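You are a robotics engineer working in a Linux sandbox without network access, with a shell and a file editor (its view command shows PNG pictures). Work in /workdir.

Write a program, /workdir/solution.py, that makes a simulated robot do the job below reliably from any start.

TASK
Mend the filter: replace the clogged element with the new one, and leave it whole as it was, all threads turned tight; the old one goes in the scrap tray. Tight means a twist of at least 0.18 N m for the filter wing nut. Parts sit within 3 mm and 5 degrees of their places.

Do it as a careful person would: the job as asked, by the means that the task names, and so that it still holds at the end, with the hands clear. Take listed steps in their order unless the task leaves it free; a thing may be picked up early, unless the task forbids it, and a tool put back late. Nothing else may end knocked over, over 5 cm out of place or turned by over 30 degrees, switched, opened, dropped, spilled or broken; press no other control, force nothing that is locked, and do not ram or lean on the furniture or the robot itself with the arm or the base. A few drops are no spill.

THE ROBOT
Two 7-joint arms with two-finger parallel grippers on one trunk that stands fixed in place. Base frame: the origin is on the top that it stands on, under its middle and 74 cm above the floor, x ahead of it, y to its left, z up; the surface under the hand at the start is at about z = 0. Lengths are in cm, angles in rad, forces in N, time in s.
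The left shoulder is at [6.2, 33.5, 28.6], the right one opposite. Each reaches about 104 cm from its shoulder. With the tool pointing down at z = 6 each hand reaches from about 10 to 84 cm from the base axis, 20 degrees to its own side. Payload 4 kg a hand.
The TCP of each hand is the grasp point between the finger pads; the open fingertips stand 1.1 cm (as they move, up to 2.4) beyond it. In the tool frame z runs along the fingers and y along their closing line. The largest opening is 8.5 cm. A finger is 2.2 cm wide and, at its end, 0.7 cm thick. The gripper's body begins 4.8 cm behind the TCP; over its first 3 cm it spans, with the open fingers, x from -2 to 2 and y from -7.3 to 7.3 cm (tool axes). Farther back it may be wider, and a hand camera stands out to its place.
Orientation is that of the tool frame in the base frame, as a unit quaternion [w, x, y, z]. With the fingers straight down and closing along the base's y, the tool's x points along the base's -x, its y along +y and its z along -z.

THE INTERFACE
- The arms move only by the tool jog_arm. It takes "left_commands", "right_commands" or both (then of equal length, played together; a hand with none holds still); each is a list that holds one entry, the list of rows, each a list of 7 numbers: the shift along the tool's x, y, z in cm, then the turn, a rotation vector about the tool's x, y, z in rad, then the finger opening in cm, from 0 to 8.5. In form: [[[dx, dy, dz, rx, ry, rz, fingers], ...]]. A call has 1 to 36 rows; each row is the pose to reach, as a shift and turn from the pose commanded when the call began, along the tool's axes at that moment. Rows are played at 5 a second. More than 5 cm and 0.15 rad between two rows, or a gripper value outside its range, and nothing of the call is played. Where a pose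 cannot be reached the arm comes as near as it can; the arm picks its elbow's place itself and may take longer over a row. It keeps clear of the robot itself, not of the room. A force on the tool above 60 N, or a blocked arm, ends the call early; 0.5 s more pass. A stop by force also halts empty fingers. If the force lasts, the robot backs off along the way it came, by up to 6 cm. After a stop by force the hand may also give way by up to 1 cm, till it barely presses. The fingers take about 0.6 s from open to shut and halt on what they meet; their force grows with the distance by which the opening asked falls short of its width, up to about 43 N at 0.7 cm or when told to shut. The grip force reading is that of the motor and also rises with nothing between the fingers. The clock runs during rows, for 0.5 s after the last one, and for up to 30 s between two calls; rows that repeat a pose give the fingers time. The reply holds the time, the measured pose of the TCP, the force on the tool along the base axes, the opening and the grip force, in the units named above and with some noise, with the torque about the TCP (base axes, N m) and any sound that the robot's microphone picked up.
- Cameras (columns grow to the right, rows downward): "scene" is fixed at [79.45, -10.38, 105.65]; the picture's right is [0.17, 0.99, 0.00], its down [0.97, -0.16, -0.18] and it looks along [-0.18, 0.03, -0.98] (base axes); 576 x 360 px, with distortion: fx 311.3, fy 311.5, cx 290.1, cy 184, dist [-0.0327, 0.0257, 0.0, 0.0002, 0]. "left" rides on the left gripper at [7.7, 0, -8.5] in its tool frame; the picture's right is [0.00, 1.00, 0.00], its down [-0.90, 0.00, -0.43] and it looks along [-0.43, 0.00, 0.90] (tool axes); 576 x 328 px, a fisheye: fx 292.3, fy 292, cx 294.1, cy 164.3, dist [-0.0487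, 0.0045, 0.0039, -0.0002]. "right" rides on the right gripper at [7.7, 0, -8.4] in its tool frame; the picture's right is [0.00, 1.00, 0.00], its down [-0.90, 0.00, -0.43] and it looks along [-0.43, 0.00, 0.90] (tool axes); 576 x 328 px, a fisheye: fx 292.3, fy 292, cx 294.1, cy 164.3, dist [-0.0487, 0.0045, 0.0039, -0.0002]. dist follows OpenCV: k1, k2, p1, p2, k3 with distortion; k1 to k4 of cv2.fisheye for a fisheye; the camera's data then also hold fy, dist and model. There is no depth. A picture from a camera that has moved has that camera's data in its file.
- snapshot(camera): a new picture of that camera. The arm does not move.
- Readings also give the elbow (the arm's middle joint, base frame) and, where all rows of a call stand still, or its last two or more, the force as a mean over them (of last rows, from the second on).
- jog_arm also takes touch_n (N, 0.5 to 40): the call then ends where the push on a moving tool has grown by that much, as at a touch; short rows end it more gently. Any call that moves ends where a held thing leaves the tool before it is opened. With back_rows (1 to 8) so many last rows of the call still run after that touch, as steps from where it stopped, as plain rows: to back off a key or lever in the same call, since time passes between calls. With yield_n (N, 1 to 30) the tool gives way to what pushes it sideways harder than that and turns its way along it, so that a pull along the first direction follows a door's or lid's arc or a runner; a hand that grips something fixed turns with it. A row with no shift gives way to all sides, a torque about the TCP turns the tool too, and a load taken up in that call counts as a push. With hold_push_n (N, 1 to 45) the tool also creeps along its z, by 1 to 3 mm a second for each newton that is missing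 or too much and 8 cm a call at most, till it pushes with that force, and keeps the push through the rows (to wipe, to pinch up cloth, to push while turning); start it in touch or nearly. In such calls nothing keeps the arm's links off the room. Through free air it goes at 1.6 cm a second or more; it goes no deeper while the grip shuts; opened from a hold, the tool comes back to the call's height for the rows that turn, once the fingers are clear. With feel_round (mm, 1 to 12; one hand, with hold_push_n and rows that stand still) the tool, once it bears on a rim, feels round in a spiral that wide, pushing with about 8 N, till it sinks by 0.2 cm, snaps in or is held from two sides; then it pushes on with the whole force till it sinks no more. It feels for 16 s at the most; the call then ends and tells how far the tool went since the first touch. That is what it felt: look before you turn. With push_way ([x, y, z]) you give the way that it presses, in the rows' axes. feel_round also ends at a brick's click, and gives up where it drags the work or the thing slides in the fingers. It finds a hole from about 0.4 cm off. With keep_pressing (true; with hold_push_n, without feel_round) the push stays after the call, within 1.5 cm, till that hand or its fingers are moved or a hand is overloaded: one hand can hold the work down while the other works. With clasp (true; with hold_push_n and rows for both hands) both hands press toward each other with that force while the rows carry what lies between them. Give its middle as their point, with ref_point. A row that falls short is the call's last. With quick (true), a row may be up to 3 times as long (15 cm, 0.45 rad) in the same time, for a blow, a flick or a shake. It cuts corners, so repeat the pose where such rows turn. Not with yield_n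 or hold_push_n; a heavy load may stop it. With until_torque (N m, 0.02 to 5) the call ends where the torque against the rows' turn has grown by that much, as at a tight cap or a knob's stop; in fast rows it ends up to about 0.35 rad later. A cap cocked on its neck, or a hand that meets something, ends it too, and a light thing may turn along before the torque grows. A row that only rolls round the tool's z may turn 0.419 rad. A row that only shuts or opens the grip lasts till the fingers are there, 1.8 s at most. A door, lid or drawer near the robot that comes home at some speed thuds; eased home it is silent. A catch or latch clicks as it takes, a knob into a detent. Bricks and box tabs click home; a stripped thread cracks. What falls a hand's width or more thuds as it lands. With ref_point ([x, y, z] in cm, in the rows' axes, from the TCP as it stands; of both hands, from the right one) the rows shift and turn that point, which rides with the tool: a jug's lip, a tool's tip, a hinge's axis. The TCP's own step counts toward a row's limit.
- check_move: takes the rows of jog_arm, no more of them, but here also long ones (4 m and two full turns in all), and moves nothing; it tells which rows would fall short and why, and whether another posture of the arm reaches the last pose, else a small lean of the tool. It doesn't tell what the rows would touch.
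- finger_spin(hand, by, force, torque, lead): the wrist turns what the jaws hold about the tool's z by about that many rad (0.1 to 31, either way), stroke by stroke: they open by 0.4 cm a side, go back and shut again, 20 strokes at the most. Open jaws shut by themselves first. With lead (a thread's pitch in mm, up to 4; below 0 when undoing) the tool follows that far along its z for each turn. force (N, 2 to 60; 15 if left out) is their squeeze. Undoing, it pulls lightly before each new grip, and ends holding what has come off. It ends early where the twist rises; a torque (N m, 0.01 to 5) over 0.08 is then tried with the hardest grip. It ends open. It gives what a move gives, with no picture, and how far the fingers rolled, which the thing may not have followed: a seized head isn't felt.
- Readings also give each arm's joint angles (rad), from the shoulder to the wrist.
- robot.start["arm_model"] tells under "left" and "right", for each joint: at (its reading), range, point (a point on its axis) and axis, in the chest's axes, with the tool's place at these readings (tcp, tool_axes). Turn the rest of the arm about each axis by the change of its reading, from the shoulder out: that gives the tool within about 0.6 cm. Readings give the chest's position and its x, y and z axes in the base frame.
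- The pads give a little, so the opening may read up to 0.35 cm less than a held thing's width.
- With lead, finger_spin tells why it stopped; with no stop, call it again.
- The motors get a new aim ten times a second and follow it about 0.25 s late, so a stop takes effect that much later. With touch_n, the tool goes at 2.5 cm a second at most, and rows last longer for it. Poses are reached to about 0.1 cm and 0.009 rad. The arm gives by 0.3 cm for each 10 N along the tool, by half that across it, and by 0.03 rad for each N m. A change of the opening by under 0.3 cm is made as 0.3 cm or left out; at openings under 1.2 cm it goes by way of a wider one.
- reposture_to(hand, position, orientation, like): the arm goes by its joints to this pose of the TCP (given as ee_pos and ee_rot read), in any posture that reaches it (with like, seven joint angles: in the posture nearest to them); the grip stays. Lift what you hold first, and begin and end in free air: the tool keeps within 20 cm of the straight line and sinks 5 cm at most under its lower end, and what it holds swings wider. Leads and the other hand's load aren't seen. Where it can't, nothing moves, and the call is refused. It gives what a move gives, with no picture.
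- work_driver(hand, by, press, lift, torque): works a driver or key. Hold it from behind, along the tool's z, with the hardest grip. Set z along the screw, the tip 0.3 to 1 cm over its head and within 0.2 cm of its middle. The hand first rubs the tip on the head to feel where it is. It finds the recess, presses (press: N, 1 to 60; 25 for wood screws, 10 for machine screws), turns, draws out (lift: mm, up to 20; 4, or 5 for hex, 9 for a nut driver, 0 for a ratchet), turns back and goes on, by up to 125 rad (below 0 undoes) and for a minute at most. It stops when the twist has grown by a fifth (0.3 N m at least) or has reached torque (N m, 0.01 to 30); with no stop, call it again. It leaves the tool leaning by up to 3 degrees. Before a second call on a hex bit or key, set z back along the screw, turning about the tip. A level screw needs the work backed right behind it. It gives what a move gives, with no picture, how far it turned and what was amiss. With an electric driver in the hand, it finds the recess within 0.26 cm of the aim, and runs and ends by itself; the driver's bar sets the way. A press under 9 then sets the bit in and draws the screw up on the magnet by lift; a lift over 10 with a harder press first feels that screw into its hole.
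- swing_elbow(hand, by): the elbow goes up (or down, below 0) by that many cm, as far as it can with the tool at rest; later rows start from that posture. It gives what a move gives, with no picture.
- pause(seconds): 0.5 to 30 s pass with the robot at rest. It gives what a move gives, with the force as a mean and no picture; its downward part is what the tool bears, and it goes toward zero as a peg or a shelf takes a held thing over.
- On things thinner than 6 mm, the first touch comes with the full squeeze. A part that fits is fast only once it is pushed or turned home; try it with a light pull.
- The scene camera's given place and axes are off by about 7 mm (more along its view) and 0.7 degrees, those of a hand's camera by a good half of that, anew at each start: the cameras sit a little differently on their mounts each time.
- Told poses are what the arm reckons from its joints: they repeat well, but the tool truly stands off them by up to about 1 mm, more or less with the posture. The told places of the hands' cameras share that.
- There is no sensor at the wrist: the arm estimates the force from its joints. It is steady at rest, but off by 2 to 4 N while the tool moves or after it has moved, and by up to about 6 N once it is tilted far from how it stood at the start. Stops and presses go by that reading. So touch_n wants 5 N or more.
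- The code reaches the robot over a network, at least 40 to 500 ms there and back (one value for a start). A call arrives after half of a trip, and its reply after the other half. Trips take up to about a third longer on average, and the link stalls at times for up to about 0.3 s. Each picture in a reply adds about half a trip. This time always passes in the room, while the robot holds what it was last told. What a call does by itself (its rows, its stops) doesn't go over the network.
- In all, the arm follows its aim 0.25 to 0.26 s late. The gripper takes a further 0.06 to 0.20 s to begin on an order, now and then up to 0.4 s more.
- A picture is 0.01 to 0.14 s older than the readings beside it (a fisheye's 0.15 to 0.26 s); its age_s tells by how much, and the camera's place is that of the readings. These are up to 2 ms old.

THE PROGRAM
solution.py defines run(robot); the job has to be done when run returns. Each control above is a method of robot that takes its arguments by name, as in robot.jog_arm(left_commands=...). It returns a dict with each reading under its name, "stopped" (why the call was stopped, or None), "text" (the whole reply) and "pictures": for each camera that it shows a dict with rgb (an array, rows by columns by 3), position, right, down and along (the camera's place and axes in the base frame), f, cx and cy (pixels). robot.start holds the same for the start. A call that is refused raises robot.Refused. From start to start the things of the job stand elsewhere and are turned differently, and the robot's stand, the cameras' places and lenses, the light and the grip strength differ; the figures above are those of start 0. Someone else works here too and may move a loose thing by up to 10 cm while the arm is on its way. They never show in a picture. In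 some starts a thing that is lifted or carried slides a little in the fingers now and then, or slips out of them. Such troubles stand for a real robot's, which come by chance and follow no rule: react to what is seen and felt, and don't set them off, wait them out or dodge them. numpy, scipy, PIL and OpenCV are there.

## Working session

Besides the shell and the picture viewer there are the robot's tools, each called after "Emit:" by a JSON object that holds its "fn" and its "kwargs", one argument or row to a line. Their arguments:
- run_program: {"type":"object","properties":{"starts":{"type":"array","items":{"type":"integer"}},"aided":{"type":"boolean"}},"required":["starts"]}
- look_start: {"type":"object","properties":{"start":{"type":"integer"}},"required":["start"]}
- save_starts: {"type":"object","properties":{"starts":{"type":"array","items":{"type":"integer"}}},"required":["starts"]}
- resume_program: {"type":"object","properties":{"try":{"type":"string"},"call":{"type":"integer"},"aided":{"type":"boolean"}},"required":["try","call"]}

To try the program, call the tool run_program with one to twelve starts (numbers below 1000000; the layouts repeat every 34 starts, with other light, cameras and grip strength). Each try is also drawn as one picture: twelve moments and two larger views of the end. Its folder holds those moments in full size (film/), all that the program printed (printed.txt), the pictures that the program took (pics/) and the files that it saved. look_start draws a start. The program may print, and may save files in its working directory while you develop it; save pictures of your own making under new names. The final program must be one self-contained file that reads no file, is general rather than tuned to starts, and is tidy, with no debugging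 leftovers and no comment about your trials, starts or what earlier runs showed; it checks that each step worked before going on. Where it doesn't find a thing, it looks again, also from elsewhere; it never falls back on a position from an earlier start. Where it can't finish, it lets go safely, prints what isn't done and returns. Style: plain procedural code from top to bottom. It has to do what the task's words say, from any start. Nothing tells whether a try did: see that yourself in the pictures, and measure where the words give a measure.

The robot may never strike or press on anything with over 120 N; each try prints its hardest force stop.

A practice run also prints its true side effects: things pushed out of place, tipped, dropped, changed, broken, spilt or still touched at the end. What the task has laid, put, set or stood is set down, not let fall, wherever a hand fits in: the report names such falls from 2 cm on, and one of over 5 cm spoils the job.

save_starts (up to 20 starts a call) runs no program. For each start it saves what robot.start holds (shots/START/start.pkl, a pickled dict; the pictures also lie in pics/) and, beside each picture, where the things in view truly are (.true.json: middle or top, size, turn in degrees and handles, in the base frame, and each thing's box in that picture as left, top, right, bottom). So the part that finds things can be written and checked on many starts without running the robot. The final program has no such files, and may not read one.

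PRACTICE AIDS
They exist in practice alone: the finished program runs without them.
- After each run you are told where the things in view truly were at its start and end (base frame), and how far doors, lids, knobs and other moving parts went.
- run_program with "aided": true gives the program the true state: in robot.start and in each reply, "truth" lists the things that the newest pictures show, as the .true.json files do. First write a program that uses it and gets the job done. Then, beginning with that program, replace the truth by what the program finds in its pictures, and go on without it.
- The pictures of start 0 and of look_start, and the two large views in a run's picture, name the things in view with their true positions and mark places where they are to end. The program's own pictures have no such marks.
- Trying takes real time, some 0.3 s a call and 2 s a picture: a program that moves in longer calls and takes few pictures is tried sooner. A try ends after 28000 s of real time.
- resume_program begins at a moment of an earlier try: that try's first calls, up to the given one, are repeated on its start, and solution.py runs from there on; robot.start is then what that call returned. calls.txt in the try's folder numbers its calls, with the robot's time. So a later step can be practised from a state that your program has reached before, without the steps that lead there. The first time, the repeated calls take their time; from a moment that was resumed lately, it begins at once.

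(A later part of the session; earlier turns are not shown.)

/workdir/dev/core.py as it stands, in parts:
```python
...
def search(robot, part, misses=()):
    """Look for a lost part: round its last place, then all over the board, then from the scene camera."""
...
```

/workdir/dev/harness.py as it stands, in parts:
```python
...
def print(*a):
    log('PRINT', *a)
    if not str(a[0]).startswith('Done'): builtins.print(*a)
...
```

Emit:
{"fn": "run_program", "kwargs": {
  "starts": [6,9,10,11,12,13,14,16,17,18,21,23],
  "aided": true
}}

```text
start 6: the program ran to its end; ended at 377 s after 196 calls; force stops 0; side effects: none; picture: runs/020_start6/film.png
truly, at the start (base frame, cm): new element middle [57.6, -17.6, 4.6], turned -56.0 degrees; filter canister middle [56.5, 3.0, 10.5], turned 90.0 degrees; filter wing nut middle [56.5, 3.0, 16.6], turned 90.0 degrees; scrap tray top [48.5, 26.5, 1.9], turned 90.0 degrees; oil filter leaflet middle [25.6, 14.8, 13.3], turned 87.0 degrees; scrap tray middle [48.5, 26.5, 2.9], turned 90.0 degrees; oil filter base middle [56.5, 3.0, 8.9], turned 90.0 degrees; oil filter parts board middle [53.5, 3.0, 1.1], turned 90.0 degrees
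truly, at the end (base frame, cm): new element middle [44.6, -14.0, 4.6], turned -62.0 degrees; filter canister middle [56.5, 3.1, 10.5], turned 88.0 degrees; filter wing nut middle [57.6, 5.5, 15.2], turned 24.0 degrees; scrap tray top [48.5, 26.5, 1.9], turned 90.0 degrees; scrap tray middle [48.5, 26.5, 2.9], turned 90.0 degrees; oil filter leaflet middle [25.6, 14.8, 13.3], turned 87.0 degrees
FAULT near wing nut
Trouble: the wing nut slipped out of the fingers.
Trouble: the left hand did not get where it was sent.
Trouble: the left hand did not get where it was sent.
Trouble: the left hand did not get where it was sent.
Trouble: the left hand did not get where it was sent.
Trouble: the left hand did not get where it was sent.
Not done: set the wing nut aside
Not done: set the canister aside
Not done: set the spring aside
Not done: put the old element in the tray
Not done: fit the new element
Not done: refit the spring
Not done: refit the canister
Not done: start the wing nut on its thread
Not done: tighten the wing nut
Trouble: the left hand did not get where it was sent.

start 9: the program ran to its end; ended at 834 s after 469 calls; force stops 0; side effects: none; picture: runs/020_start9/film.png
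truly, at the start (base frame, cm): new element middle [55.2, -21.3, 4.6], turned 151.0 degrees; filter canister middle [56.5, -7.0, 10.5], turned 90.0 degrees; filter wing nut middle [56.5, -7.0, 16.6], turned 90.0 degrees; scrap tray top [48.5, 16.5, 1.9], turned 90.0 degrees; oil filter leaflet middle [21.8, 3.6, 13.3], turned 83.0 degrees; oil filter base middle [56.5, -7.0, 8.9], turned 90.0 degrees; scrap tray middle [48.5, 16.5, 2.9], turned 90.0 degrees; oil filter parts board middle [53.5, -7.0, 1.1], turned 90.0 degrees
truly, at the end (base frame, cm): new element middle [56.6, -7.0, 8.6], turned 160.0 degrees; filter spring middle [56.7, -7.1, 12.6], turned -169.0 degrees; filter canister middle [36.6, 8.4, 4.8], turned 61.0 degrees; filter wing nut middle [62.6, 17.6, 2.7], turned -38.0 degrees; clogged element middle [48.4, 16.6, 5.0], turned 107.0 degrees; scrap tray top [48.5, 16.5, 1.9], turned 90.0 degrees; scrap tray middle [48.5, 16.5, 2.9], turned 90.0 degrees
FAULT near spring
Trouble: the spring slipped out of the fingers.
FAULT near canister
Trouble: the canister slipped out of the fingers.
Trouble: the canister could not be picked up.
Trouble: the canister could not be picked up.
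Trouble: the canister could not be picked up.
Trouble: the canister could not be picked up.
Trouble: the canister could not be picked up.
Not done: refit the canister
Not done: start the wing nut on its thread
Not done: tighten the wing nut

start 10: the program ran to its end; ended at 856 s after 430 calls; force stops 0; side effects: of old was dropped, not set down; picture: runs/020_start10/film.png
truly, at the start (base frame, cm): new element middle [62.4, -16.1, 4.6], turned 109.0 degrees; filter canister middle [52.0, -0.4, 10.5], turned 135.0 degrees; filter wing nut middle [52.0, -0.4, 16.6], turned 135.0 degrees; scrap tray top [29.7, 10.6, 1.9], turned 135.0 degrees; oil filter leaflet middle [32.7, -31.4, 13.3], turned 144.0 degrees; scrap tray middle [29.7, 10.6, 2.9], turned 135.0 degrees; oil filter base middle [52.0, -0.4, 8.9], turned 135.0 degrees
truly, at the end (base frame, cm): new element middle [43.1, -8.7, 4.6], turned 173.0 degrees; filter spring middle [46.1, 13.9, 2.4], turned 145.0 degrees; filter canister middle [36.7, -2.3, 6.5], turned 122.0 degrees; filter wing nut middle [37.7, 22.5, 2.7], turned -42.0 degrees; clogged element middle [37.7, 4.0, 5.3], turned -15.0 degrees; scrap tray top [29.5, 10.7, 1.9], turned 135.0 degrees; oil filter leaflet middle [32.7, -31.4, 13.3], turned 144.0 degrees
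FAULT near old element
Trouble: the old element slipped out of the fingers.
Trouble: the old element could not be picked up.
Trouble: the old element could not be picked up.
Trouble: the old element could not be picked up.
Trouble: the old element could not be picked up.
Trouble: the old element could not be picked up.
Not done: put the old element in the tray
Not done: fit the new element
Not done: refit the spring
Not done: refit the canister
Not done: start the wing nut on its thread
Not done: tighten the wing nut

start 11: the program ran to its end; ended at 1105 s after 522 calls; force stops 0; side effects: of spring on the floor; picture: runs/020_start11/film.png
truly, at the start (base frame, cm): new element middle [67.9, -5.3, 4.6], turned 24.0 degrees; filter canister middle [56.5, 3.0, 10.5], turned 90.0 degrees; filter wing nut middle [56.5, 3.0, 16.6], turned 90.0 degrees; scrap tray top [48.5, 26.5, 1.9], turned 90.0 degrees; oil filter leaflet middle [22.8, -5.0, 13.3], turned 97.0 degrees; scrap tray middle [48.5, 26.5, 2.9], turned 90.0 degrees; oil filter base middle [56.5, 3.0, 8.9], turned 90.0 degrees
truly, at the end (base frame, cm): new element middle [44.6, -14.0, 4.6], turned 1.0 degrees; filter canister middle [44.1, 2.9, 6.5], turned 74.0 degrees; filter wing nut middle [62.5, 17.0, 2.7], turned -39.0 degrees; clogged element middle [56.5, 3.0, 8.6], turned 90.0 degrees; scrap tray top [48.5, 26.5, 1.9], turned 90.0 degrees; scrap tray middle [48.5, 26.5, 2.9], turned 90.0 degrees
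FAULT near new element
Trouble: the new element slipped out of the fingers.
FAULT near spring
Trouble: the spring slipped out of the fingers.
Trouble: the spring could not be picked up.
Trouble: the spring could not be picked up.
Trouble: the spring could not be picked up.
Trouble: the spring could not be picked up.
Trouble: the spring could not be picked up.
Not done: set the spring aside
Not done: put the old element in the tray
Not done: fit the new element
Not done: refit the spring
Not done: refit the canister
Not done: start the wing nut on its thread
Not done: tighten the wing nut

start 12: the program ran to its end; ended at 883 s after 381 calls; force stops 0; side effects: none; picture: runs/020_start12/film.png
truly, at the start (base frame, cm): new element middle [74.9, -10.5, 4.6], turned -40.0 degrees; filter canister middle [52.0, -0.4, 10.5], turned 135.0 degrees; filter wing nut middle [52.0, -0.4, 16.6], turned 135.0 degrees; scrap tray top [29.7, 10.6, 1.9], turned 135.0 degrees; oil filter leaflet middle [33.7, -32.4, 13.3], turned 122.0 degrees; scrap tray middle [29.7, 10.6, 2.9], turned 135.0 degrees; oil filter base middle [52.0, -0.4, 8.9], turned 135.0 degrees; oil filter parts board middle [49.9, -2.5, 1.1], turned 135.0 degrees
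truly, at the end (base frame, cm): new element middle [38.6, 22.0, 4.6], turned 14.0 degrees; filter canister middle [51.9, -0.4, 10.5], turned 135.0 degrees; filter wing nut middle [57.1, 5.3, 2.3], turned -27.0 degrees; scrap tray top [29.7, 10.6, 1.9], turned 135.0 degrees; oil filter leaflet middle [33.7, -32.4, 13.3], turned 122.0 degrees
Trouble: the new element slipped out of the fingers.
FAULT near new element
Trouble: the new element slipped out of the fingers.
FAULT near wing nut
Trouble: the wing nut slipped out of the fingers.
Trouble: the left hand did not get where it was sent.
Trouble: the left hand did not get where it was sent.
Trouble: the left hand did not get where it was sent.
Trouble: the left hand did not get where it was sent.
Trouble: the left hand did not get where it was sent.
Not done: set the wing nut aside
Not done: set the canister aside
Not done: set the spring aside
Not done: put the old element in the tray
Not done: fit the new element
Not done: refit the spring
Not done: refit the canister
Not done: start the wing nut on its thread
Not done: tighten the wing nut
Trouble: the left hand did not get where it was sent.

start 13: the program ran to its end; ended at 560 s after 317 calls; force stops 0; side effects: none; picture: runs/020_start13/film.png
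truly, at the start (base frame, cm): new element middle [64.5, -9.3, 4.6], turned -32.0 degrees; filter canister middle [52.0, -0.4, 10.5], turned 135.0 degrees; filter wing nut middle [52.0, -0.4, 16.6], turned 135.0 degrees; scrap tray top [29.7, 10.6, 1.9], turned 135.0 degrees; oil filter base middle [52.0, -0.4, 8.9], turned 135.0 degrees; scrap tray middle [29.7, 10.6, 2.9], turned 135.0 degrees; oil filter parts board middle [49.9, -2.5, 1.1], turned 135.0 degrees; oil filter leaflet middle [35.8, -32.6, 13.3], turned 138.0 degrees
truly, at the end (base frame, cm): new element middle [37.7, 22.5, 4.6], turned 30.0 degrees; filter spring middle [52.0, -0.3, 12.6], turned 135.0 degrees; filter canister middle [22.5, -9.2, 3.7], turned -83.0 degrees; filter wing nut middle [43.1, -8.7, 2.7], turned -72.0 degrees; clogged element middle [52.0, -0.3, 8.6], turned 135.0 degrees; scrap tray top [29.6, 10.7, 1.9], turned 134.0 degrees; oil filter leaflet middle [35.8, -32.6, 13.3], turned 138.0 degrees
FAULT near canister
Trouble: the canister slipped out of the fingers.
Trouble: the canister could not be picked up.
Trouble: the canister could not be picked up.
Trouble: the canister could not be picked up.
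Trouble: the canister could not be picked up.
Trouble: the canister could not be picked up.
Not done: set the canister aside
Not done: set the spring aside
Not done: put the old element in the tray
Not done: fit the new element
Not done: refit the spring
Not done: refit the canister
Not done: start the wing nut on its thread
Not done: tighten the wing nut

start 14: the program ran to its end; ended at 1280 s after 598 calls; force stops 1, the hardest at 64 N; side effects: none; picture: runs/020_start14/film.png
truly, at the start (base frame, cm): new element middle [68.1, -10.9, 4.6], turned 113.0 degrees; filter canister middle [56.5, -7.0, 10.5], turned 90.0 degrees; filter wing nut middle [56.5, -7.0, 16.6], turned 90.0 degrees; scrap tray top [48.5, 16.5, 1.9], turned 90.0 degrees; oil filter leaflet middle [20.6, 2.4, 13.3], turned 101.0 degrees; oil filter base middle [56.5, -7.0, 8.9], turned 90.0 degrees; scrap tray middle [48.5, 16.5, 2.9], turned 90.0 degrees; oil filter parts board middle [53.5, -7.0, 1.1], turned 90.0 degrees
truly, at the end (base frame, cm): new element middle [56.5, -7.0, 8.6], turned 110.0 degrees; filter spring middle [34.5, -11.5, 1.1], turned 154.0 degrees; filter canister middle [62.4, 16.1, 6.5], turned 112.0 degrees; filter wing nut middle [62.6, 7.1, 2.7], turned -2.0 degrees; clogged element middle [48.6, 16.6, 5.0], turned 107.0 degrees; scrap tray top [48.5, 16.5, 1.9], turned 90.0 degrees; scrap tray middle [48.5, 16.5, 2.9], turned 90.0 degrees
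FAULT near wing nut
Trouble: the wing nut slipped out of the fingers.
FAULT near spring
Trouble: the spring slipped out of the fingers.
FAULT near spring
Trouble: the spring slipped out of the fingers.
Trouble: the left hand did not get where it was sent.
Trouble: the spring could not be picked up.
Trouble: the spring could not be picked up.
Trouble: the spring could not be picked up.
Not done: refit the spring
Not done: refit the canister
Not done: start the wing nut on its thread
Not done: tighten the wing nut

start 16: the program ran to its end; ended at 635 s after 282 calls; force stops 0; side effects: none; picture: runs/020_start16/film.png
truly, at the start (base frame, cm): new element middle [67.1, -9.1, 4.6], turned -172.0 degrees; filter canister middle [56.5, 3.0, 10.5], turned 90.0 degrees; filter wing nut middle [56.5, 3.0, 16.6], turned 90.0 degrees; scrap tray top [48.5, 26.5, 1.9], turned 90.0 degrees; oil filter leaflet middle [19.9, -3.4, 13.3], turned 100.0 degrees; oil filter base middle [56.5, 3.0, 8.9], turned 90.0 degrees; oil filter parts board middle [53.5, 3.0, 1.1], turned 90.0 degrees; scrap tray middle [48.5, 26.5, 2.9], turned 90.0 degrees
truly, at the end (base frame, cm): new element middle [44.3, -13.9, 4.6], turned 172.0 degrees; filter canister middle [56.5, 2.9, 10.5], turned 90.0 degrees; filter wing nut middle [52.8, 11.7, 2.4], turned -95.0 degrees; scrap tray top [48.5, 26.4, 1.9], turned 90.0 degrees; scrap tray middle [48.5, 26.4, 2.9], turned 90.0 degrees
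FAULT near wing nut
Trouble: the wing nut slipped out of the fingers.
Trouble: the right hand did not get where it was sent.
Trouble: the right hand did not get where it was sent.
Trouble: the right hand did not get where it was sent.
Trouble: the right hand did not get where it was sent.
Trouble: the right hand did not get where it was sent.
Not done: set the wing nut aside
Not done: set the canister aside
Not done: set the spring aside
Not done: put the old element in the tray
Not done: fit the new element
Not done: refit the spring
Not done: refit the canister
Not done: start the wing nut on its thread
Not done: tighten the wing nut
Trouble: the right hand did not get where it was sent.

start 17: the program ran to its end; ended at 1127 s after 461 calls; force stops 0; side effects: of old was dropped, not set down; of new was dropped, not set down; of can was dropped, not set down; picture: runs/020_start17/film.png
truly, at the start (base frame, cm): new element middle [67.7, 0.4, 4.6], turned 113.0 degrees; filter canister middle [52.0, -0.4, 10.5], turned 135.0 degrees; filter wing nut middle [52.0, -0.4, 16.6], turned 135.0 degrees; scrap tray top [29.7, 10.6, 1.9], turned 135.0 degrees; oil filter leaflet middle [27.0, -23.1, 13.3], turned 148.0 degrees; oil filter base middle [52.0, -0.4, 8.9], turned 135.0 degrees; oil filter parts board middle [49.9, -2.5, 1.1], turned 135.0 degrees; scrap tray middle [29.7, 10.6, 2.9], turned 135.0 degrees
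truly, at the end (base frame, cm): new element middle [38.6, 21.7, 4.6], turned 138.0 degrees; filter spring middle [43.6, -8.6, 2.4], turned 123.0 degrees; filter canister middle [64.0, -11.4, 6.5], turned -91.0 degrees; filter wing nut middle [45.9, 14.7, 2.7], turned -48.0 degrees; clogged element middle [36.4, -1.2, 4.6], turned 133.0 degrees; scrap tray top [29.7, 10.6, 1.9], turned 135.0 degrees; oil filter leaflet middle [27.0, -23.1, 13.3], turned 148.0 degrees
FAULT near new element
Trouble: the new element slipped out of the fingers.
FAULT near canister
Trouble: the canister slipped out of the fingers.
FAULT near old element
Trouble: the old element slipped out of the fingers.
Trouble: the right hand did not get where it was sent.
Trouble: the right hand did not get where it was sent.
FAULT near old element
Trouble: the old element slipped out of the fingers.
Trouble: something is in the way of the old element.
Trouble: something is in the way of the old element.
Not done: put the old element in the tray
Not done: fit the new element
Not done: refit the spring
Not done: refit the canister
Not done: start the wing nut on its thread
Not done: tighten the wing nut
Trouble: something is in the way of the old element.

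start 18: the program ran to its end; ended at 2225 s after 979 calls; force stops 0; side effects: of new on the floor; picture: runs/020_start18/film.png
truly, at the start (base frame, cm): new element middle [68.4, -13.7, 4.6], turned -31.0 degrees; filter canister middle [56.5, -7.0, 10.5], turned 90.0 degrees; filter wing nut middle [56.5, -7.0, 16.6], turned 90.0 degrees; scrap tray top [48.5, 16.5, 1.9], turned 90.0 degrees; oil filter leaflet middle [21.4, -2.7, 13.3], turned 99.0 degrees; scrap tray middle [48.5, 16.5, 2.9], turned 90.0 degrees; oil filter base middle [56.5, -7.0, 8.9], turned 90.0 degrees
truly, at the end (base frame, cm): new element middle [78.5, -27.7, -70.9], turned 75.0 degrees; filter spring middle [44.6, -17.1, 2.4], turned 75.0 degrees; filter canister middle [44.6, -7.0, 6.5], turned 82.0 degrees; filter wing nut middle [62.4, 7.0, 2.7], turned -49.0 degrees; clogged element middle [48.5, 16.5, 5.0], turned 107.0 degrees; scrap tray top [48.5, 16.5, 1.9], turned 90.0 degrees; scrap tray middle [48.5, 16.5, 2.9], turned 90.0 degrees
FAULT near new element
Trouble: the new element slipped out of the fingers.
Trouble: the new element is nowhere to be seen.
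Trouble: the new element is nowhere to be seen.
Trouble: the new element is nowhere to be seen.
Trouble: the new element is nowhere to be seen.
Trouble: the new element is nowhere to be seen.
Trouble: the new element is nowhere to be seen.
Not done: fit the new element
Not done: refit the spring
Not done: refit the canister
Not done: start the wing nut on its thread
Not done: tighten the wing nut

start 21: the program ran to its end; ended at 456 s after 203 calls; force stops 0; side effects: none; picture: runs/020_start21/film.png
truly, at the start (base frame, cm): new element middle [57.3, -14.6, 4.6], turned -167.0 degrees; filter canister middle [52.0, -0.4, 10.5], turned 135.0 degrees; filter wing nut middle [52.0, -0.4, 16.6], turned 135.0 degrees; scrap tray top [29.7, 10.6, 1.9], turned 135.0 degrees; oil filter leaflet middle [29.9, -28.9, 13.3], turned 123.0 degrees; scrap tray middle [29.7, 10.6, 2.9], turned 135.0 degrees; oil filter base middle [52.0, -0.4, 8.9], turned 135.0 degrees; oil filter parts board middle [49.9, -2.5, 1.1], turned 135.0 degrees
truly, at the end (base frame, cm): new element middle [38.1, 22.0, 4.6], turned -98.0 degrees; filter canister middle [49.0, 1.7, 15.2], turned 72.0 degrees; filter wing nut middle [43.6, -9.2, 2.7], turned -71.0 degrees; clogged element middle [52.0, -0.4, 8.6], turned 94.0 degrees; scrap tray top [29.7, 10.6, 1.9], turned 135.0 degrees; oil filter leaflet middle [29.9, -28.9, 13.3], turned 123.0 degrees
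FAULT near canister
Trouble: the canister slipped out of the fingers.
Trouble: the left hand did not get where it was sent.
Trouble: the left hand did not get where it was sent.
Trouble: the left hand did not get where it was sent.
Trouble: the left hand did not get where it was sent.
Trouble: the left hand did not get where it was sent.
Not done: set the canister aside
Not done: set the spring aside
Not done: put the old element in the tray
Not done: fit the new element
Not done: refit the spring
Not done: refit the canister
Not done: start the wing nut on its thread
Not done: tighten the wing nut
Trouble: the left hand did not get where it was sent.

start 23: the program ran to its end; ended at 1194 s after 580 calls; force stops 0; side effects: none; picture: runs/020_start23/film.png
truly, at the start (base frame, cm): new element middle [72.1, -13.2, 4.6], turned -37.0 degrees; filter canister middle [52.0, -0.4, 10.5], turned 135.0 degrees; filter wing nut middle [52.0, -0.4, 16.6], turned 135.0 degrees; scrap tray top [29.7, 10.6, 1.9], turned 135.0 degrees; oil filter leaflet middle [21.4, -19.5, 13.3], turned 131.0 degrees; oil filter base middle [52.0, -0.4, 8.9], turned 135.0 degrees; oil filter parts board middle [49.9, -2.5, 1.1], turned 135.0 degrees; scrap tray middle [29.7, 10.6, 2.9], turned 135.0 degrees
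truly, at the end (base frame, cm): filter canister middle [52.0, -0.4, 10.5], turned -177.0 degrees; filter wing nut middle [52.0, -0.3, 16.6], turned -99.0 degrees; clogged element middle [29.0, 11.2, 5.0], turned 127.0 degrees; scrap tray top [29.4, 10.9, 1.9], turned 134.0 degrees; oil filter leaflet middle [21.3, -19.7, 13.3], turned 131.0 degrees
FAULT near canister
Trouble: the canister slipped out of the fingers.
FAULT near spring
Trouble: the spring slipped out of the fingers.
FAULT near canister
Trouble: the canister slipped out of the fingers.
FAULT near canister
Trouble: the canister slipped out of the fingers.
The wing nut is tight at about 0.56 N m.
```

```bash
cd /workdir; grep -h "FELL" runs/020*/out.txt | cut -c1-120; for s in 6 12 16 21 ; do echo == $s; sed -n '/FELL/,$p' runs/020_start$s/out.txt | grep -vE "force on the tool changed|fingers \(" | awk '/did not get/{n++} n<2' | tail -9 | cut -c1-330; done
```

```text
 406.2 FELL old element (37.70 4.00 5.30) 118 rel (13.12 7.12)
 104.0 FELL new element (52.40 -11.50 4.60) 0 rel (-14.52 4.15)
 375.5 FELL spring (105.60 48.00 -73.10) 0 rel (44.76 -49.30)
 178.0 FELL new element (40.10 20.60 4.60) 0 rel (23.22 -6.24)
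 377.6 FELL wing nut (48.40 10.70 2.40) 90 rel (10.35 -5.18)
 281.0 FELL canister (22.50 -9.20 3.70) 90 rel (14.40 27.22)
 297.2 FELL wing nut (63.50 5.30 2.70) 0 rel (12.24 -7.01)
 570.0 FELL spring (49.60 -12.10 2.70) 160 rel (-5.11 6.96)
 649.8 FELL spring (34.50 -11.50 1.10) 90 rel (-4.44 22.06)
 268.3 FELL wing nut (57.20 14.50 2.40) 90 rel (11.50 -0.45)
 121.7 FELL new element (66.20 1.40 4.60) 0 rel (-8.74 -11.33)
 391.4 FELL canister (44.80 -8.50 5.40) 96 rel (-0.75 10.85)
 558.6 FELL old element (39.80 4.40 4.20) 90 rel (11.95 5.35)
 908.4 FELL old element (50.50 -13.10 4.10) 90 rel (-8.02 10.03)
 119.0 FELL new element (78.50 -27.70 -70.90) 0 rel (-20.79 -21.92)
 323.8 FELL canister (47.80 -0.80 15.50) 50 rel (2.59 3.32)
 320.9 FELL canister (27.50 -5.40 4.70) 78 rel (13.55 20.99)
 462.8 FELL spring (35.70 -5.70 2.40) 180 rel (7.58 15.37)
 779.5 FELL canister (60.40 -8.40 6.50) 0 rel (-11.70 -0.31)
 825.3 FELL canister (60.90 -10.10 5.30) 90 rel (-13.26 0.53)
 255.8 FELL wing nut (57.60 5.50 15.20) 0 rel (2.38 -1.02)
 323.4 FELL spring (44.50 -16.90 2.40) 180 rel (-9.88 12.05)
 518.8 FELL canister (36.60 8.40 4.80) 77 rel (15.46 19.85)
== 6
 302.8   pic 24 left set_aside/take/search/look_down (55.52 4.83 26.01) q (0.31 0.47 -0.32 1.47 0.20 0.92 -0.14)
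 302.8 spot (pic wing nut (55.52 4.83) 16) -> {xy=(54.82 6.58) floor=2.30 lying=False heading=0.30 score=0.29 edges=0.17} TRUE (57.60 5.50 15.20) 0.44 0
 305.7   pic 25 left set_aside/take/search/look_down (55.57 3.11 26.04) q (0.34 0.50 -0.32 1.43 0.20 0.94 -0.14)
 305.7 spot (pic wing nut (55.59 3.12) 16) -> {xy=(55.02 6.49) floor=2.30 lying=True heading=4.02 score=0.29 edges=0.19} TRUE (57.60 5.50 15.20) 0.44 0
 309.8   pic 26 left set_aside/take/search/look_down (55.57 15.13 26.01) q (0.15 0.37 -0.27 1.61 0.14 0.87 -0.11)
 309.8 spot (pic wing nut (55.54 15.12) 16) -> {xy=(55.58 1.25) floor=5.50 lying=False heading=0.30 score=0.33 edges=0.15} TRUE (57.60 5.50 15.20) 0.44 0
 309.8 plan_grip (wing nut {xy=(55.58 1.25) floor=5.50 lying=False heading=0.30 score=0.33 edges=0.15}) -> {cost=4.54 hand=left tcp=(55.14 0.37 8.29) level=12.85 yaw=4.24 lean=0.45 down=0.45 gap=5.60 width=1.70 part=wing nut exact=False} TRUE (57.60 5.50 15.20) 0.44 0
 316.8 PRINT Trouble: the left hand did not get where it was sent.
 317.8   !! jog_arm left (stopped in row 3 (left hand): the held thing left the tool; the commanded pose is now the measured one) (55.20 0.38 15.96) F (-1.40 0.60 -0.70) q (0.89 0.89 0.19 1.06 0.29 1.35 -1.94)
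== 12
 671.4 spot (pic wing nut (51.94 8.10) 4.30) -> {xy=(53.19 8.25) floor=1.50 lying=True heading=1.79 score=0.59 edges=0.30} TRUE (53.20 8.50 2.40) 0.33 100
 671.4 free_spot ({cost=0.86 hand=left tcp=(52.80 9.98 4.19) level=8.20 yaw=4.94 lean=-0.70 down=0.87 gap=7.00 width=4.60 part=wing nut exact=False}) -> ((66.21 -8.77) 3.33)
 671.4 plan_grip (wing nut {xy=(53.19 8.25) floor=1.50 lying=True heading=1.79 score=0.59 edges=0.30}) -> {cost=0.86 hand=left tcp=(52.80 9.98 4.19) level=8.20 yaw=4.94 lean=-0.70 down=0.87 gap=7.00 width=4.60 part=wing nut exact=False} TRUE (53.20 8.50 2.40) 0.33 100
 693.6   pic 42 left set_aside/take/locate/close_look (52.74 9.96 8.73) q (0.52 0.73 0.10 1.54 -0.09 0.87 -2.17)
 693.6 spot (pic wing nut (53.19 8.25) 4.30) -> {xy=(53.18 8.41) floor=1.50 lying=True heading=1.79 score=0.63 edges=0.39} TRUE (53.20 8.50 2.40) 0.33 100
 693.6 free_spot ({cost=0.78 hand=left tcp=(52.78 10.15 4.19) level=8.20 yaw=4.94 lean=-0.70 down=0.87 gap=7.00 width=4.60 part=wing nut exact=False}) -> ((66.21 -8.77) 3.33)
 693.6 plan_grip (wing nut {xy=(53.18 8.41) floor=1.50 lying=True heading=1.79 score=0.63 edges=0.39}) -> {cost=0.78 hand=left tcp=(52.78 10.15 4.19) level=8.20 yaw=4.94 lean=-0.70 down=0.87 gap=7.00 width=4.60 part=wing nut exact=False} TRUE (53.20 8.50 2.40) 0.33 100
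 706.9 descend (left (52.78 10.15 4.19)) -> 0.01
 708.3 PRINT Trouble: the left hand did not get where it was sent.
== 16
 483.9 spot (pic wing nut (53.71 12.16) 16) -> {xy=(52.92 12.23) floor=1.50 lying=True heading=3.14 score=0.66 edges=0.44} TRUE (52.90 12.30 2.40) -1.59 90
 483.9 free_spot ({cost=1.74 hand=right tcp=(51.14 12.23 4.19) level=8.20 yaw=6.28 lean=-0.70 down=0.87 gap=7.00 width=4.60 part=wing nut exact=False}) -> ((62.80 16.82) 3.07)
 483.9 plan_grip (wing nut {xy=(52.92 12.23) floor=1.50 lying=True heading=3.14 score=0.66 edges=0.44}) -> {cost=1.74 hand=right tcp=(51.14 12.23 4.19) level=8.20 yaw=6.28 lean=-0.70 down=0.87 gap=7.00 width=4.60 part=wing nut exact=False} TRUE (52.90 12.30 2.40) -1.59 90
 504.6   pic 30 right set_aside/take/locate/close_look (51.19 12.23 8.81) q (0.56 1.05 -0.57 0.97 0.52 1.24 2.09)
 504.6 spot (pic wing nut (52.92 12.23) 4.30) -> {xy=(53.08 12.18) floor=1.50 lying=True heading=2.93 score=0.55 edges=0.31} TRUE (52.90 12.30 2.40) -1.59 90
 504.6 free_spot ({cost=1.60 hand=right tcp=(51.33 12.55 4.19) level=8.20 yaw=6.07 lean=-0.70 down=0.87 gap=7.00 width=4.60 part=wing nut exact=False}) -> ((62.80 16.82) 3.07)
 504.6 plan_grip (wing nut {xy=(53.08 12.18) floor=1.50 lying=True heading=2.93 score=0.55 edges=0.31}) -> {cost=1.60 hand=right tcp=(51.33 12.55 4.19) level=8.20 yaw=6.07 lean=-0.70 down=0.87 gap=7.00 width=4.60 part=wing nut exact=False} TRUE (52.90 12.30 2.40) -1.59 90
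 517.9 descend (right (51.33 12.55 4.19)) -> -0.03
 519.6 PRINT Trouble: the right hand did not get where it was sent.
== 21
 323.8 FELL canister (47.80 -0.80 15.50) 50 rel (2.59 3.32)
 323.8 PRINT Trouble: the canister slipped out of the fingers.
 336.2   !! reposture_to left () (43.99 45.98 35.01) F (0.40 0.60 -1.60) q (-0.32 0.21 0.02 1.48 -0.01 1.45 0.02)
 339.9 plan_grip (canister {xy=(51.98 -0.30) floor=5.50 heading=0 lying=False}) -> {cost=-0.32 hand=left tcp=(51.98 -0.30 16.60) level=21.20 yaw=2.51 lean=0 down=0 gap=6 width=2.90 part=canister exact=False} TRUE (47.80 -0.80 15.50) 2.08 50
 348.2   pic 22 left set_aside/take/locate/close_look (51.98 -0.21 21.11) q (0.47 0.71 -0.31 1.18 0.21 1.29 -0.13)
 348.2 plan_grip (canister {xy=(51.98 -0.30) floor=5.50 heading=0.00 lying=False}) -> {cost=-0.32 hand=left tcp=(51.98 -0.30 16.60) level=21.20 yaw=2.51 lean=0 down=0 gap=6 width=2.90 part=canister exact=False} TRUE (47.80 -0.80 15.50) 2.08 50
 361.4 descend (left (51.98 -0.30 16.60)) -> 0.90
 363.4 PRINT Trouble: the left hand did not get where it was sent.
```

```bash
cd /workdir; for s in 6 12 16 21 ; do echo == $s; grep -A7 -B3 -m1 "did not get" runs/020_start$s/out.txt | cut -c1-330; done;  for s in 14 17 ; do echo == $s; grep -A4 -B3 -m1 "did not get" runs/020_start$s/out.txt | cut -c1-330; done
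```

```text
== 6
 309.8   pic 26 left set_aside/take/search/look_down (55.57 15.13 26.01) q (0.15 0.37 -0.27 1.61 0.14 0.87 -0.11)
 309.8 spot (pic wing nut (55.54 15.12) 16) -> {xy=(55.58 1.25) floor=5.50 lying=False heading=0.30 score=0.33 edges=0.15} TRUE (57.60 5.50 15.20) 0.44 0
 309.8 plan_grip (wing nut {xy=(55.58 1.25) floor=5.50 lying=False heading=0.30 score=0.33 edges=0.15}) -> {cost=4.54 hand=left tcp=(55.14 0.37 8.29) level=12.85 yaw=4.24 lean=0.45 down=0.45 gap=5.60 width=1.70 part=wing nut exact=False} TRUE (57.60 5.50 15.20) 0.44 0
 316.8 PRINT Trouble: the left hand did not get where it was sent.
 317.8 fingers (left 5.60) -> 5.84
 317.8   !! jog_arm left (stopped in row 3 (left hand): the held thing left the tool; the commanded pose is now the measured one) (55.20 0.38 15.96) F (-1.40 0.60 -0.70) q (0.89 0.89 0.19 1.06 0.29 1.35 -1.94)
 318.8 PRINT Trouble: the left hand did not get where it was sent.
 319.8 fingers (left 5.60) -> 5.61
 330.8 plan_grip (wing nut {xy=(55.58 1.25) floor=5.50 lying=False heading=0.30 score=0.33 edges=0.15}) -> {cost=4.54 hand=left tcp=(55.14 0.37 8.29) level=12.85 yaw=4.24 lean=0.45 down=0.45 gap=5.60 width=1.70 part=wing nut exact=False} TRUE (57.60 5.50 15.20) 0.42 0
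 339.8 PRINT Trouble: the left hand did not get where it was sent.
 340.8 fingers (left 5.60) -> 5.64
== 12
 693.6 free_spot ({cost=0.78 hand=left tcp=(52.78 10.15 4.19) level=8.20 yaw=4.94 lean=-0.70 down=0.87 gap=7.00 width=4.60 part=wing nut exact=False}) -> ((66.21 -8.77) 3.33)
 693.6 plan_grip (wing nut {xy=(53.18 8.41) floor=1.50 lying=True heading=1.79 score=0.63 edges=0.39}) -> {cost=0.78 hand=left tcp=(52.78 10.15 4.19) level=8.20 yaw=4.94 lean=-0.70 down=0.87 gap=7.00 width=4.60 part=wing nut exact=False} TRUE (53.20 8.50 2.40) 0.33 100
 706.9 descend (left (52.78 10.15 4.19)) -> 0.01
 708.3 PRINT Trouble: the left hand did not get where it was sent.
 710.8 fingers (left 5.60) -> 5.55
 713.9 PRINT Trouble: the left hand did not get where it was sent.
 715.0 fingers (left 5.60) -> 5.55
 724.8 free_spot ({cost=0.86 hand=left tcp=(52.80 9.98 4.19) level=8.20 yaw=4.94 lean=-0.70 down=0.87 gap=7.00 width=4.60 part=wing nut exact=False}) -> ((66.21 -8.77) 3.33)
 724.8 plan_grip (wing nut {xy=(53.19 8.25) floor=1.50 lying=True heading=1.79 score=0.59 edges=0.30}) -> {cost=0.86 hand=left tcp=(52.80 9.98 4.19) level=8.20 yaw=4.94 lean=-0.70 down=0.87 gap=7.00 width=4.60 part=wing nut exact=False} TRUE (52.60 8.30 2.40) 0.05 90
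 733.2   pic 43 left set_aside/take/locate/close_look (52.82 10.00 8.73) q (0.36 0.74 -0.16 1.53 0.14 0.88 -2.36)
 733.2 spot (pic wing nut (53.19 8.25) 4.30) -> {xy=(52.51 8.12) floor=1.50 lying=True heading=1.48 score=0.66 edges=0.40} TRUE (52.60 8.30 2.40) 0.05 90
== 16
 504.6 free_spot ({cost=1.60 hand=right tcp=(51.33 12.55 4.19) level=8.20 yaw=6.07 lean=-0.70 down=0.87 gap=7.00 width=4.60 part=wing nut exact=False}) -> ((62.80 16.82) 3.07)
 504.6 plan_grip (wing nut {xy=(53.08 12.18) floor=1.50 lying=True heading=2.93 score=0.55 edges=0.31}) -> {cost=1.60 hand=right tcp=(51.33 12.55 4.19) level=8.20 yaw=6.07 lean=-0.70 down=0.87 gap=7.00 width=4.60 part=wing nut exact=False} TRUE (52.90 12.30 2.40) -1.59 90
 517.9 descend (right (51.33 12.55 4.19)) -> -0.03
 519.6 PRINT Trouble: the right hand did not get where it was sent.
 522.2 fingers (right 5.60) -> 5.61
 525.3 PRINT Trouble: the right hand did not get where it was sent.
 526.4 fingers (right 5.60) -> 5.61
 539.2 free_spot ({cost=1.74 hand=right tcp=(51.14 12.23 4.19) level=8.20 yaw=6.28 lean=-0.70 down=0.87 gap=7.00 width=4.60 part=wing nut exact=False}) -> ((62.80 16.82) 3.07)
 539.2 plan_grip (wing nut {xy=(52.92 12.23) floor=1.50 lying=True heading=3.14 score=0.66 edges=0.44}) -> {cost=1.74 hand=right tcp=(51.14 12.23 4.19) level=8.20 yaw=6.28 lean=-0.70 down=0.87 gap=7.00 width=4.60 part=wing nut exact=False} TRUE (52.90 11.70 2.40) -1.69 90
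 550.9   pic 31 right set_aside/take/locate/close_look (51.32 12.22 8.78) q (0.62 1.02 -0.41 0.98 0.37 1.20 2.16)
 550.9 spot (pic wing nut (52.92 12.23) 4.30) -> {xy=(52.98 11.77) floor=1.50 lying=True heading=3.01 score=0.44 edges=0.26} TRUE (52.90 11.70 2.40) -1.69 90
== 21
 356.6   !! jog_arm left (stopped in row 9 (left hand): the force on the tool changed by as much as was asked; the commanded pose now lies on the row's line, as far along as th) (52.09 -0.34 17.30) F (-0.40 1.80 2.10) q (0.46 0.75 -0.33 1.23 0.24 1.20 -0.15)
 359.1   !! jog_arm left (stopped in row 7 (left hand): the force on the tool changed by as much as was asked; the commanded pose now lies on the row's line, as far along as th) (52.24 -0.43 17.50) F (1.70 0.80 3.90) q (0.46 0.75 -0.33 1.23 0.24 1.20 -0.15)
 361.4 descend (left (51.98 -0.30 16.60)) -> 0.90
 363.4 PRINT Trouble: the left hand did not get where it was sent.
 365.6 fingers (left 5.60) -> 5.59
 367.1 PRINT Trouble: the left hand did not get where it was sent.
 368.3 fingers (left 5.60) -> 5.59
 379.9 plan_grip (canister {xy=(51.98 -0.30) floor=5.50 heading=0 lying=False}) -> {cost=-0.32 hand=left tcp=(51.98 -0.30 16.60) level=21.20 yaw=2.51 lean=0 down=0 gap=6 width=2.90 part=canister exact=False} TRUE (48.80 1.70 15.30) 1.29 46
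 388.3   pic 23 left set_aside/take/locate/close_look (51.98 -0.31 21.19) q (0.46 0.71 -0.33 1.17 0.22 1.29 -0.13)
 388.3 plan_grip (canister {xy=(51.98 -0.30) floor=5.50 heading=0.00 lying=False}) -> {cost=-0.32 hand=left tcp=(51.98 -0.30 16.60) level=21.20 yaw=2.51 lean=0 down=0 gap=6 width=2.90 part=canister exact=False} TRUE (48.80 1.70 15.30) 1.29 46
 392.5   !! jog_arm left (stopped in row 10 (left hand): the force on the tool changed by as much as was asked; the commanded pose now lies on the row's line, as far along as t) (52.11 -0.39 17.14) F (-0.80 0.30 1.10) q (0.46 0.75 -0.31 1.23 0.23 1.19 -0.14)
== 14
 693.4 free_spot ({cost=0.13 hand=left tcp=(66.36 -14.02 4.29) level=8.85 yaw=-0.00 lean=-0.40 down=1.15 gap=4.80 width=2.40 part=spring exact=False}) -> ((62.64 -30.93) 1.49)
 693.4 plan_grip (spring {xy=(67.19 -14.02) floor=1.50 lying=True heading=0.00 score=0.30 edges=0.20}) -> {cost=0.13 hand=left tcp=(66.36 -14.02 4.29) level=8.85 yaw=-0.00 lean=-0.40 down=1.15 gap=4.80 width=2.40 part=spring exact=False} TRUE (34.50 -11.50 1.10) 2.69 90
 700.5   !! jog_arm left (stops so far: 1, the hardest at 64 N stopped in row 10 (left hand): the force on the tool passed its limit at 64 N (the readings are from after the stop); the commanded pose is now the me) (60.06 -9.28 13.63) F (0.20 1.30 2.10) q (0.56 1.20 -0.65 0.46 0.62 1.61 2.30)
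 703.2 PRINT Trouble: the left hand did not get where it was sent.
 703.2   !! jog_arm left (stops so far: 1, the hardest at 64 N) (60.11 -9.28 13.61) F (-0.40 1.70 2.20) q (0.54 1.19 -0.66 0.49 0.62 1.58 2.29)
 704.2 fingers (left 5.60) -> 5.51
 704.2   !! jog_arm left (stops so far: 1, the hardest at 64 N) (58.90 -8.27 20.99) F (-2.50 0.00 0.40) q (0.51 1.07 -0.68 0.52 0.58 1.65 2.30)
 706.3   !! jog_arm left (stops so far: 1, the hardest at 64 N) (53.68 -4.03 34.87) F (-2.20 0.10 -0.90) q (0.48 0.85 -0.70 0.53 0.52 1.85 2.29)
== 17
 834.3 spot (pic new element (38.83 21.77) 13) -> {xy=(38.46 21.55) floor=1.50 lying=False heading=0.00 score=0.58 edges=0.42} TRUE (38.60 21.70 4.60) 2.41 0
 834.3 free_spot ({cost=0.52 hand=right tcp=(71.59 -22.76 4.41) level=11.86 yaw=1.44 lean=-0.70 down=0.87 gap=7.60 width=5.20 part=old element exact=False}) -> ((69.66 -23.68) 4.60)
 840.0   !! jog_arm right (right hand out of reach, approached as far as the arm can: row 6 (row 6: joint 4 at its end (1 is at the shoulder); short by 0.0 cm and 0.122 rad)) (71.25 -22.90 23.88) F (-0.20 1.30 -0.90) q (-0.04 1.24 0.13 0.04 -0.61 2.00 -1.37)
 842.1 PRINT Trouble: the right hand did not get where it was sent.
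 842.1   pic 49 scene scrap/take_exactly/set_aside/refresh (43.99 45.99 34.99) q (0.06 0.22 0.50 1.49 -0.11 1.46 0.13)
 842.1 spot (pic canister (63.88 -11.23) 13) -> {xy=(63.78 -11.23) floor=1.50 lying=False heading=0.00 score=0.67 edges=0.49} TRUE (64.00 -11.40 6.50) -1.59 0
 842.1 spot (pic new element (38.83 21.77) 13) -> {xy=(38.46 21.55) floor=1.50 lying=False heading=0.00 score=0.58 edges=0.42} TRUE (38.60 21.70 4.60) 2.41 0
 842.1 free_spot ({cost=0.52 hand=right tcp=(71.59 -22.76 4.41) level=11.86 yaw=1.44 lean=-0.70 down=0.87 gap=7.60 width=5.20 part=old element exact=False}) -> ((69.66 -23.68) 4.60)
```

```bash
cd /workdir; cat > dev/t_slips.py <<'E'
import glob,re,sys,numpy as np
n=0;N=0
for d in sorted(glob.glob('runs/0*/out.txt')):
    if int(d[5:8])<int(sys.argv[1]): continue
    L=open(d).read().split('\n'); stud=None
    N+=1; c=sum(' grip (' in l and '-> True' in l for l in L)+sum('nut_comes_off () -> True' in l for l in L); n+=c
    for i,l in enumerate(L):
        m=re.search(r'calibrate \(left\) -> \(([-\d. ]+)\)',l)
        if m: stud=np.array(m.group(1).split(),float)
        if 'slipped out' in l and not any('FELL' in x for x in L[max(0,i-2):i]):
            p=[x for x in L[max(0,i-3):i] if '!!' in x]
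            m=re.search(r'\) \(([-\d. ]+)\) F',p[-1]) if p else None
            pos=np.array(m.group(1).split(),float) if m else None
            part=re.search('the (.*) slipped',l).group(1)
            nxt=[re.search(r'TRUE (.*)',x).group(1) for x in L[i:i+60] if 'spot (pic '+part in x and 'TRUE' in x][:1]
            print(d[5:-8],part,pos,'d',None if pos is None or stud is None else round(np.linalg.norm(pos[:2]-stud),1),nxt)
print(N,'runs',n,'carries')
E
python3 dev/t_slips.py 17; grep -l "left the tool" runs/01[0-6]*/printed.txt runs/01[0-6]*/out.txt 2>/dev/null; head -30 dev/slides.py
```

```text
019_start20 wing nut [43.05 10.89 21.16] d 15.7 ['(42.80 11.40 2.70) -0.96 0']
019_start3 old element [44.9  -0.28 23.41] d 0.0 []
019_start4 wing nut [57.24 14.47 13.86] d 12.0 ['(57.30 14.80 2.70) -0.75 0']
019_start4 new element [72.57 34.19 13.79] d 17.3 ['(111.00 44.60 -70.90) 2.60 180']
019_start5 canister [63.11 25.97 23.28] d 24.0 ['(63.00 26.00 6.50) 1.83 0']
019_start5 canister None d None ['(45.20 -15.00 6.50) 1.06 0']
020_start12 new element [64.83 -3.25 25.73] d 13.2 ['(67.20 -4.00 4.60) -0.79 0']
28 runs 205 carries
runs/016_start19/printed.txt
runs/016_start20/printed.txt
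runs/016_start27/printed.txt
runs/016_start3/printed.txt
runs/016_start4/printed.txt
runs/016_start19/out.txt
runs/016_start20/out.txt
runs/016_start27/out.txt
runs/016_start3/out.txt
runs/016_start4/out.txt
import sys,re,glob,numpy as np
for f in sorted(glob.glob(sys.argv[1]+'*/out.txt')):
    print('==',f); ref=None
    for l in open(f):
        m=re.match(r'(picked|lifted|carried|dropped|down \S+|released) (\w+) t (\S+) tcp \[(.*?)\] gap (\S+) rel \[(.*?)\] true \[(.*?)\] (\S+) tilt (\S+)',l)
        if not m: continue
        rel=np.array(m[6].split(),float); tilt=float(m[9])
        if m[1]=='picked' or (m[2]=='nut' and m[1]=='lifted' and float(m[3])<260): ref=rel
        if m[1]=='released':
            if tilt>2: print('  ',l.strip()[:150])
        elif ref is not None and (np.abs(rel-ref).max()>0.25 or tilt>2): print('  ',l.strip()[:150],'ref',ref)
```

```bash
cd /workdir; sed -n '/FELL/,$p' runs/020_start16/out.txt | grep -vE "force on the tool changed|free_spot" | head -42 | cut -c1-250; grep -nE " 5(0[4-9]|1[0-9]|2[0-6])\.[0-9] s" runs/020_start16/calls.txt
```

```text
 268.3 FELL wing nut (57.20 14.50 2.40) 90 rel (11.50 -0.45)
 268.3 PRINT Trouble: the wing nut slipped out of the fingers.
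 272.9 fingers (left 5.60) -> 5.61
 281.4   !! reposture_to left () (44.01 46.01 35.02) F (1.40 -0.60 0.30) q (-0.31 0.22 0.02 1.47 -0.00 1.46 0.01)
 285.1 plan_grip (wing nut {xy=(56.51 3.02) floor=16.15 heading=0 lying=False}) -> {cost=-0.28 hand=left tcp=(56.51 3.02 18.70) level=21.20 yaw=2.79 lean=0 down=0 gap=5.60 width=1.70 part=wing nut exact=False} TRUE (57.20 14.50 2.40) 2.84 90
 292.6   pic 20 left set_aside/take/locate/close_look (56.43 3.06 23.53) q (0.41 0.73 -0.26 1.03 0.18 1.39 -0.29)
 292.6 plan_grip (wing nut {xy=(56.51 3.02) floor=16.15 heading=1.52 lying=False}) -> {cost=-0.16 hand=left tcp=(56.51 3.02 18.70) level=21.20 yaw=1.17 lean=0 down=0 gap=5.60 width=1.70 part=wing nut exact=False} TRUE (57.20 14.50 2.40) 2.84 90
 302.5 descend (left (56.51 3.02 18.70)) -> 0.07
 304.2 fingers (left 0) -> 0.00
 305.6 fingers (left 5.60) -> 5.56
 307.1 grip (wing nut {xy=(56.51 3.02) floor=16.15 heading=1.52 lying=False}) -> False TRUE (57.20 14.50 2.40) 2.84 90
 313.6   pic 21 left set_aside/take/search/look_down (56.54 3.03 25.99) q (0.34 0.52 -0.32 1.40 0.21 0.96 -0.14)
 313.6 spot (pic wing nut (56.51 3.02) 16) -> {xy=(57.03 14.64) floor=1.50 lying=True heading=1.35 score=0.52 edges=0.27} TRUE (57.20 14.50 2.40) 2.84 90
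 313.6 plan_grip (wing nut {xy=(57.03 14.64) floor=1.50 lying=True heading=1.35 score=0.52 edges=0.27}) -> {cost=-0.21 hand=left tcp=(57.26 15.67 4.29) level=8.20 yaw=4.49 lean=-0.40 down=1.15 gap=7.00 width=4.60 part=wing nut exact=False} TRUE (57.2
 321.8   pic 22 left set_aside/take/locate/close_look (57.23 15.72 8.77) q (0.39 0.77 0.12 1.46 -0.11 0.92 -1.59)
 321.8 spot (pic wing nut (57.03 14.64) 4.30) -> {xy=(57.12 14.35) floor=1.50 lying=True heading=1.14 score=0.68 edges=0.43} TRUE (57.20 14.50 2.40) 2.84 90
 321.8 plan_grip (wing nut {xy=(57.12 14.35) floor=1.50 lying=True heading=1.14 score=0.68 edges=0.43}) -> {cost=0.19 hand=left tcp=(57.56 15.30 4.29) level=8.20 yaw=4.28 lean=-0.40 down=1.15 gap=7.00 width=4.60 part=wing nut exact=False} TRUE (57.20
 334.7 descend (left (57.56 15.30 4.29)) -> -0.01
 336.7 fingers (left 0) -> 3.04
 338.2 fingers (left 7.00) -> 7.03
 339.9 grip (wing nut {xy=(57.12 14.35) floor=1.50 lying=True heading=1.14 score=0.68 edges=0.43}) -> False TRUE (56.20 14.30 2.40) 2.97 90
 348.1   pic 23 left set_aside/take/search/look_down (57.05 14.71 25.94) q (0.14 0.41 -0.29 1.56 0.15 0.89 -0.12)
 348.1 spot (pic wing nut (57.03 14.64) 16) -> {xy=(56.09 14.22) floor=1.50 lying=True heading=1.40 score=0.59 edges=0.39} TRUE (56.20 14.30 2.40) 2.97 90
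 348.1 plan_grip (wing nut {xy=(56.09 14.22) floor=1.50 lying=True heading=1.40 score=0.59 edges=0.39}) -> {cost=-0.29 hand=left tcp=(56.27 15.25 4.29) level=8.20 yaw=4.54 lean=-0.40 down=1.15 gap=7.00 width=4.60 part=wing nut exact=False} TRUE (56.2
 356.4   pic 24 left set_aside/take/locate/close_look (56.24 15.28 8.78) q (0.41 0.75 0.13 1.50 -0.12 0.90 -1.64)
 356.4 spot (pic wing nut (56.09 14.22) 4.30) -> {xy=(56.12 14.13) floor=1.50 lying=True heading=1.23 score=0.66 edges=0.41} TRUE (56.20 14.30 2.40) 2.97 90
 356.4 plan_grip (wing nut {xy=(56.12 14.13) floor=1.50 lying=True heading=1.23 score=0.66 edges=0.41}) -> {cost=-0.23 hand=left tcp=(56.47 15.11 4.29) level=8.20 yaw=4.37 lean=-0.40 down=1.15 gap=7.00 width=4.60 part=wing nut exact=False} TRUE (56.2
 369.2 descend (left (56.47 15.11 4.29)) -> 0.00
 371.0 fingers (left 0) -> 1.45
 372.7 fingers (left 7.00) -> 6.95
 374.4 grip (wing nut {xy=(56.12 14.13) floor=1.50 lying=True heading=1.23 score=0.66 edges=0.41}) -> False TRUE (54.90 13.40 2.40) -2.62 90
 382.9   pic 25 left set_aside/take/search/look_down (56.12 14.26 25.96) q (0.14 0.40 -0.30 1.58 0.16 0.88 -0.13)
 382.9 spot (pic wing nut (56.09 14.22) 16) -> {xy=(54.80 13.34) floor=1.50 lying=True heading=2.09 score=0.59 edges=0.41} TRUE (54.90 13.40 2.40) -2.62 90
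 382.9 plan_grip (wing nut {xy=(54.80 13.34) floor=1.50 lying=True heading=2.09 score=0.59 edges=0.41}) -> {cost=0.59 hand=left tcp=(53.91 14.88 4.19) level=8.20 yaw=5.24 lean=-0.70 down=0.87 gap=7.00 width=4.60 part=wing nut exact=False} TRUE (54.90
 392.0   pic 26 left set_aside/take/locate/close_look (53.92 14.86 8.77) q (0.51 0.72 0.24 1.58 -0.20 0.86 -2.28)
 392.0 spot (pic wing nut (54.80 13.34) 4.30) -> {xy=(54.93 13.19) floor=1.50 lying=True heading=1.91 score=0.63 edges=0.40} TRUE (54.90 13.40 2.40) -2.62 90
 392.0 plan_grip (wing nut {xy=(54.93 13.19) floor=1.50 lying=True heading=1.91 score=0.63 edges=0.40}) -> {cost=-0.03 hand=left tcp=(54.33 14.86 4.19) level=8.20 yaw=5.06 lean=-0.70 down=0.87 gap=7.00 width=4.60 part=wing nut exact=False} TRUE (54.9
 405.3 descend (left (54.33 14.86 4.19)) -> 0.02
 407.0 fingers (left 0) -> 1.41
 408.9 fingers (left 7.00) -> 7.08
 410.6 grip (wing nut {xy=(54.93 13.19) floor=1.50 lying=True heading=1.91 score=0.63 edges=0.40}) -> False TRUE (53.80 12.20 2.40) -2.36 90
 420.4   pic 27 left set_aside/take/search/look_down (54.85 13.26 26.00) q (0.12 0.38 -0.36 1.61 0.18 0.87 -0.14)
230:230 504.6 s jog_arm
231:231 504.8 s snapshot
232:232 508.2 s jog_arm
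233:233 510.5 s jog_arm
234:234 512.8 s jog_arm
235:235 514.8 s jog_arm
236:236 517.9 s jog_arm
237:237 519.6 s jog_arm
238:238 522.2 s jog_arm
239:239 525.3 s jog_arm
240:240 526.4 s jog_arm
```

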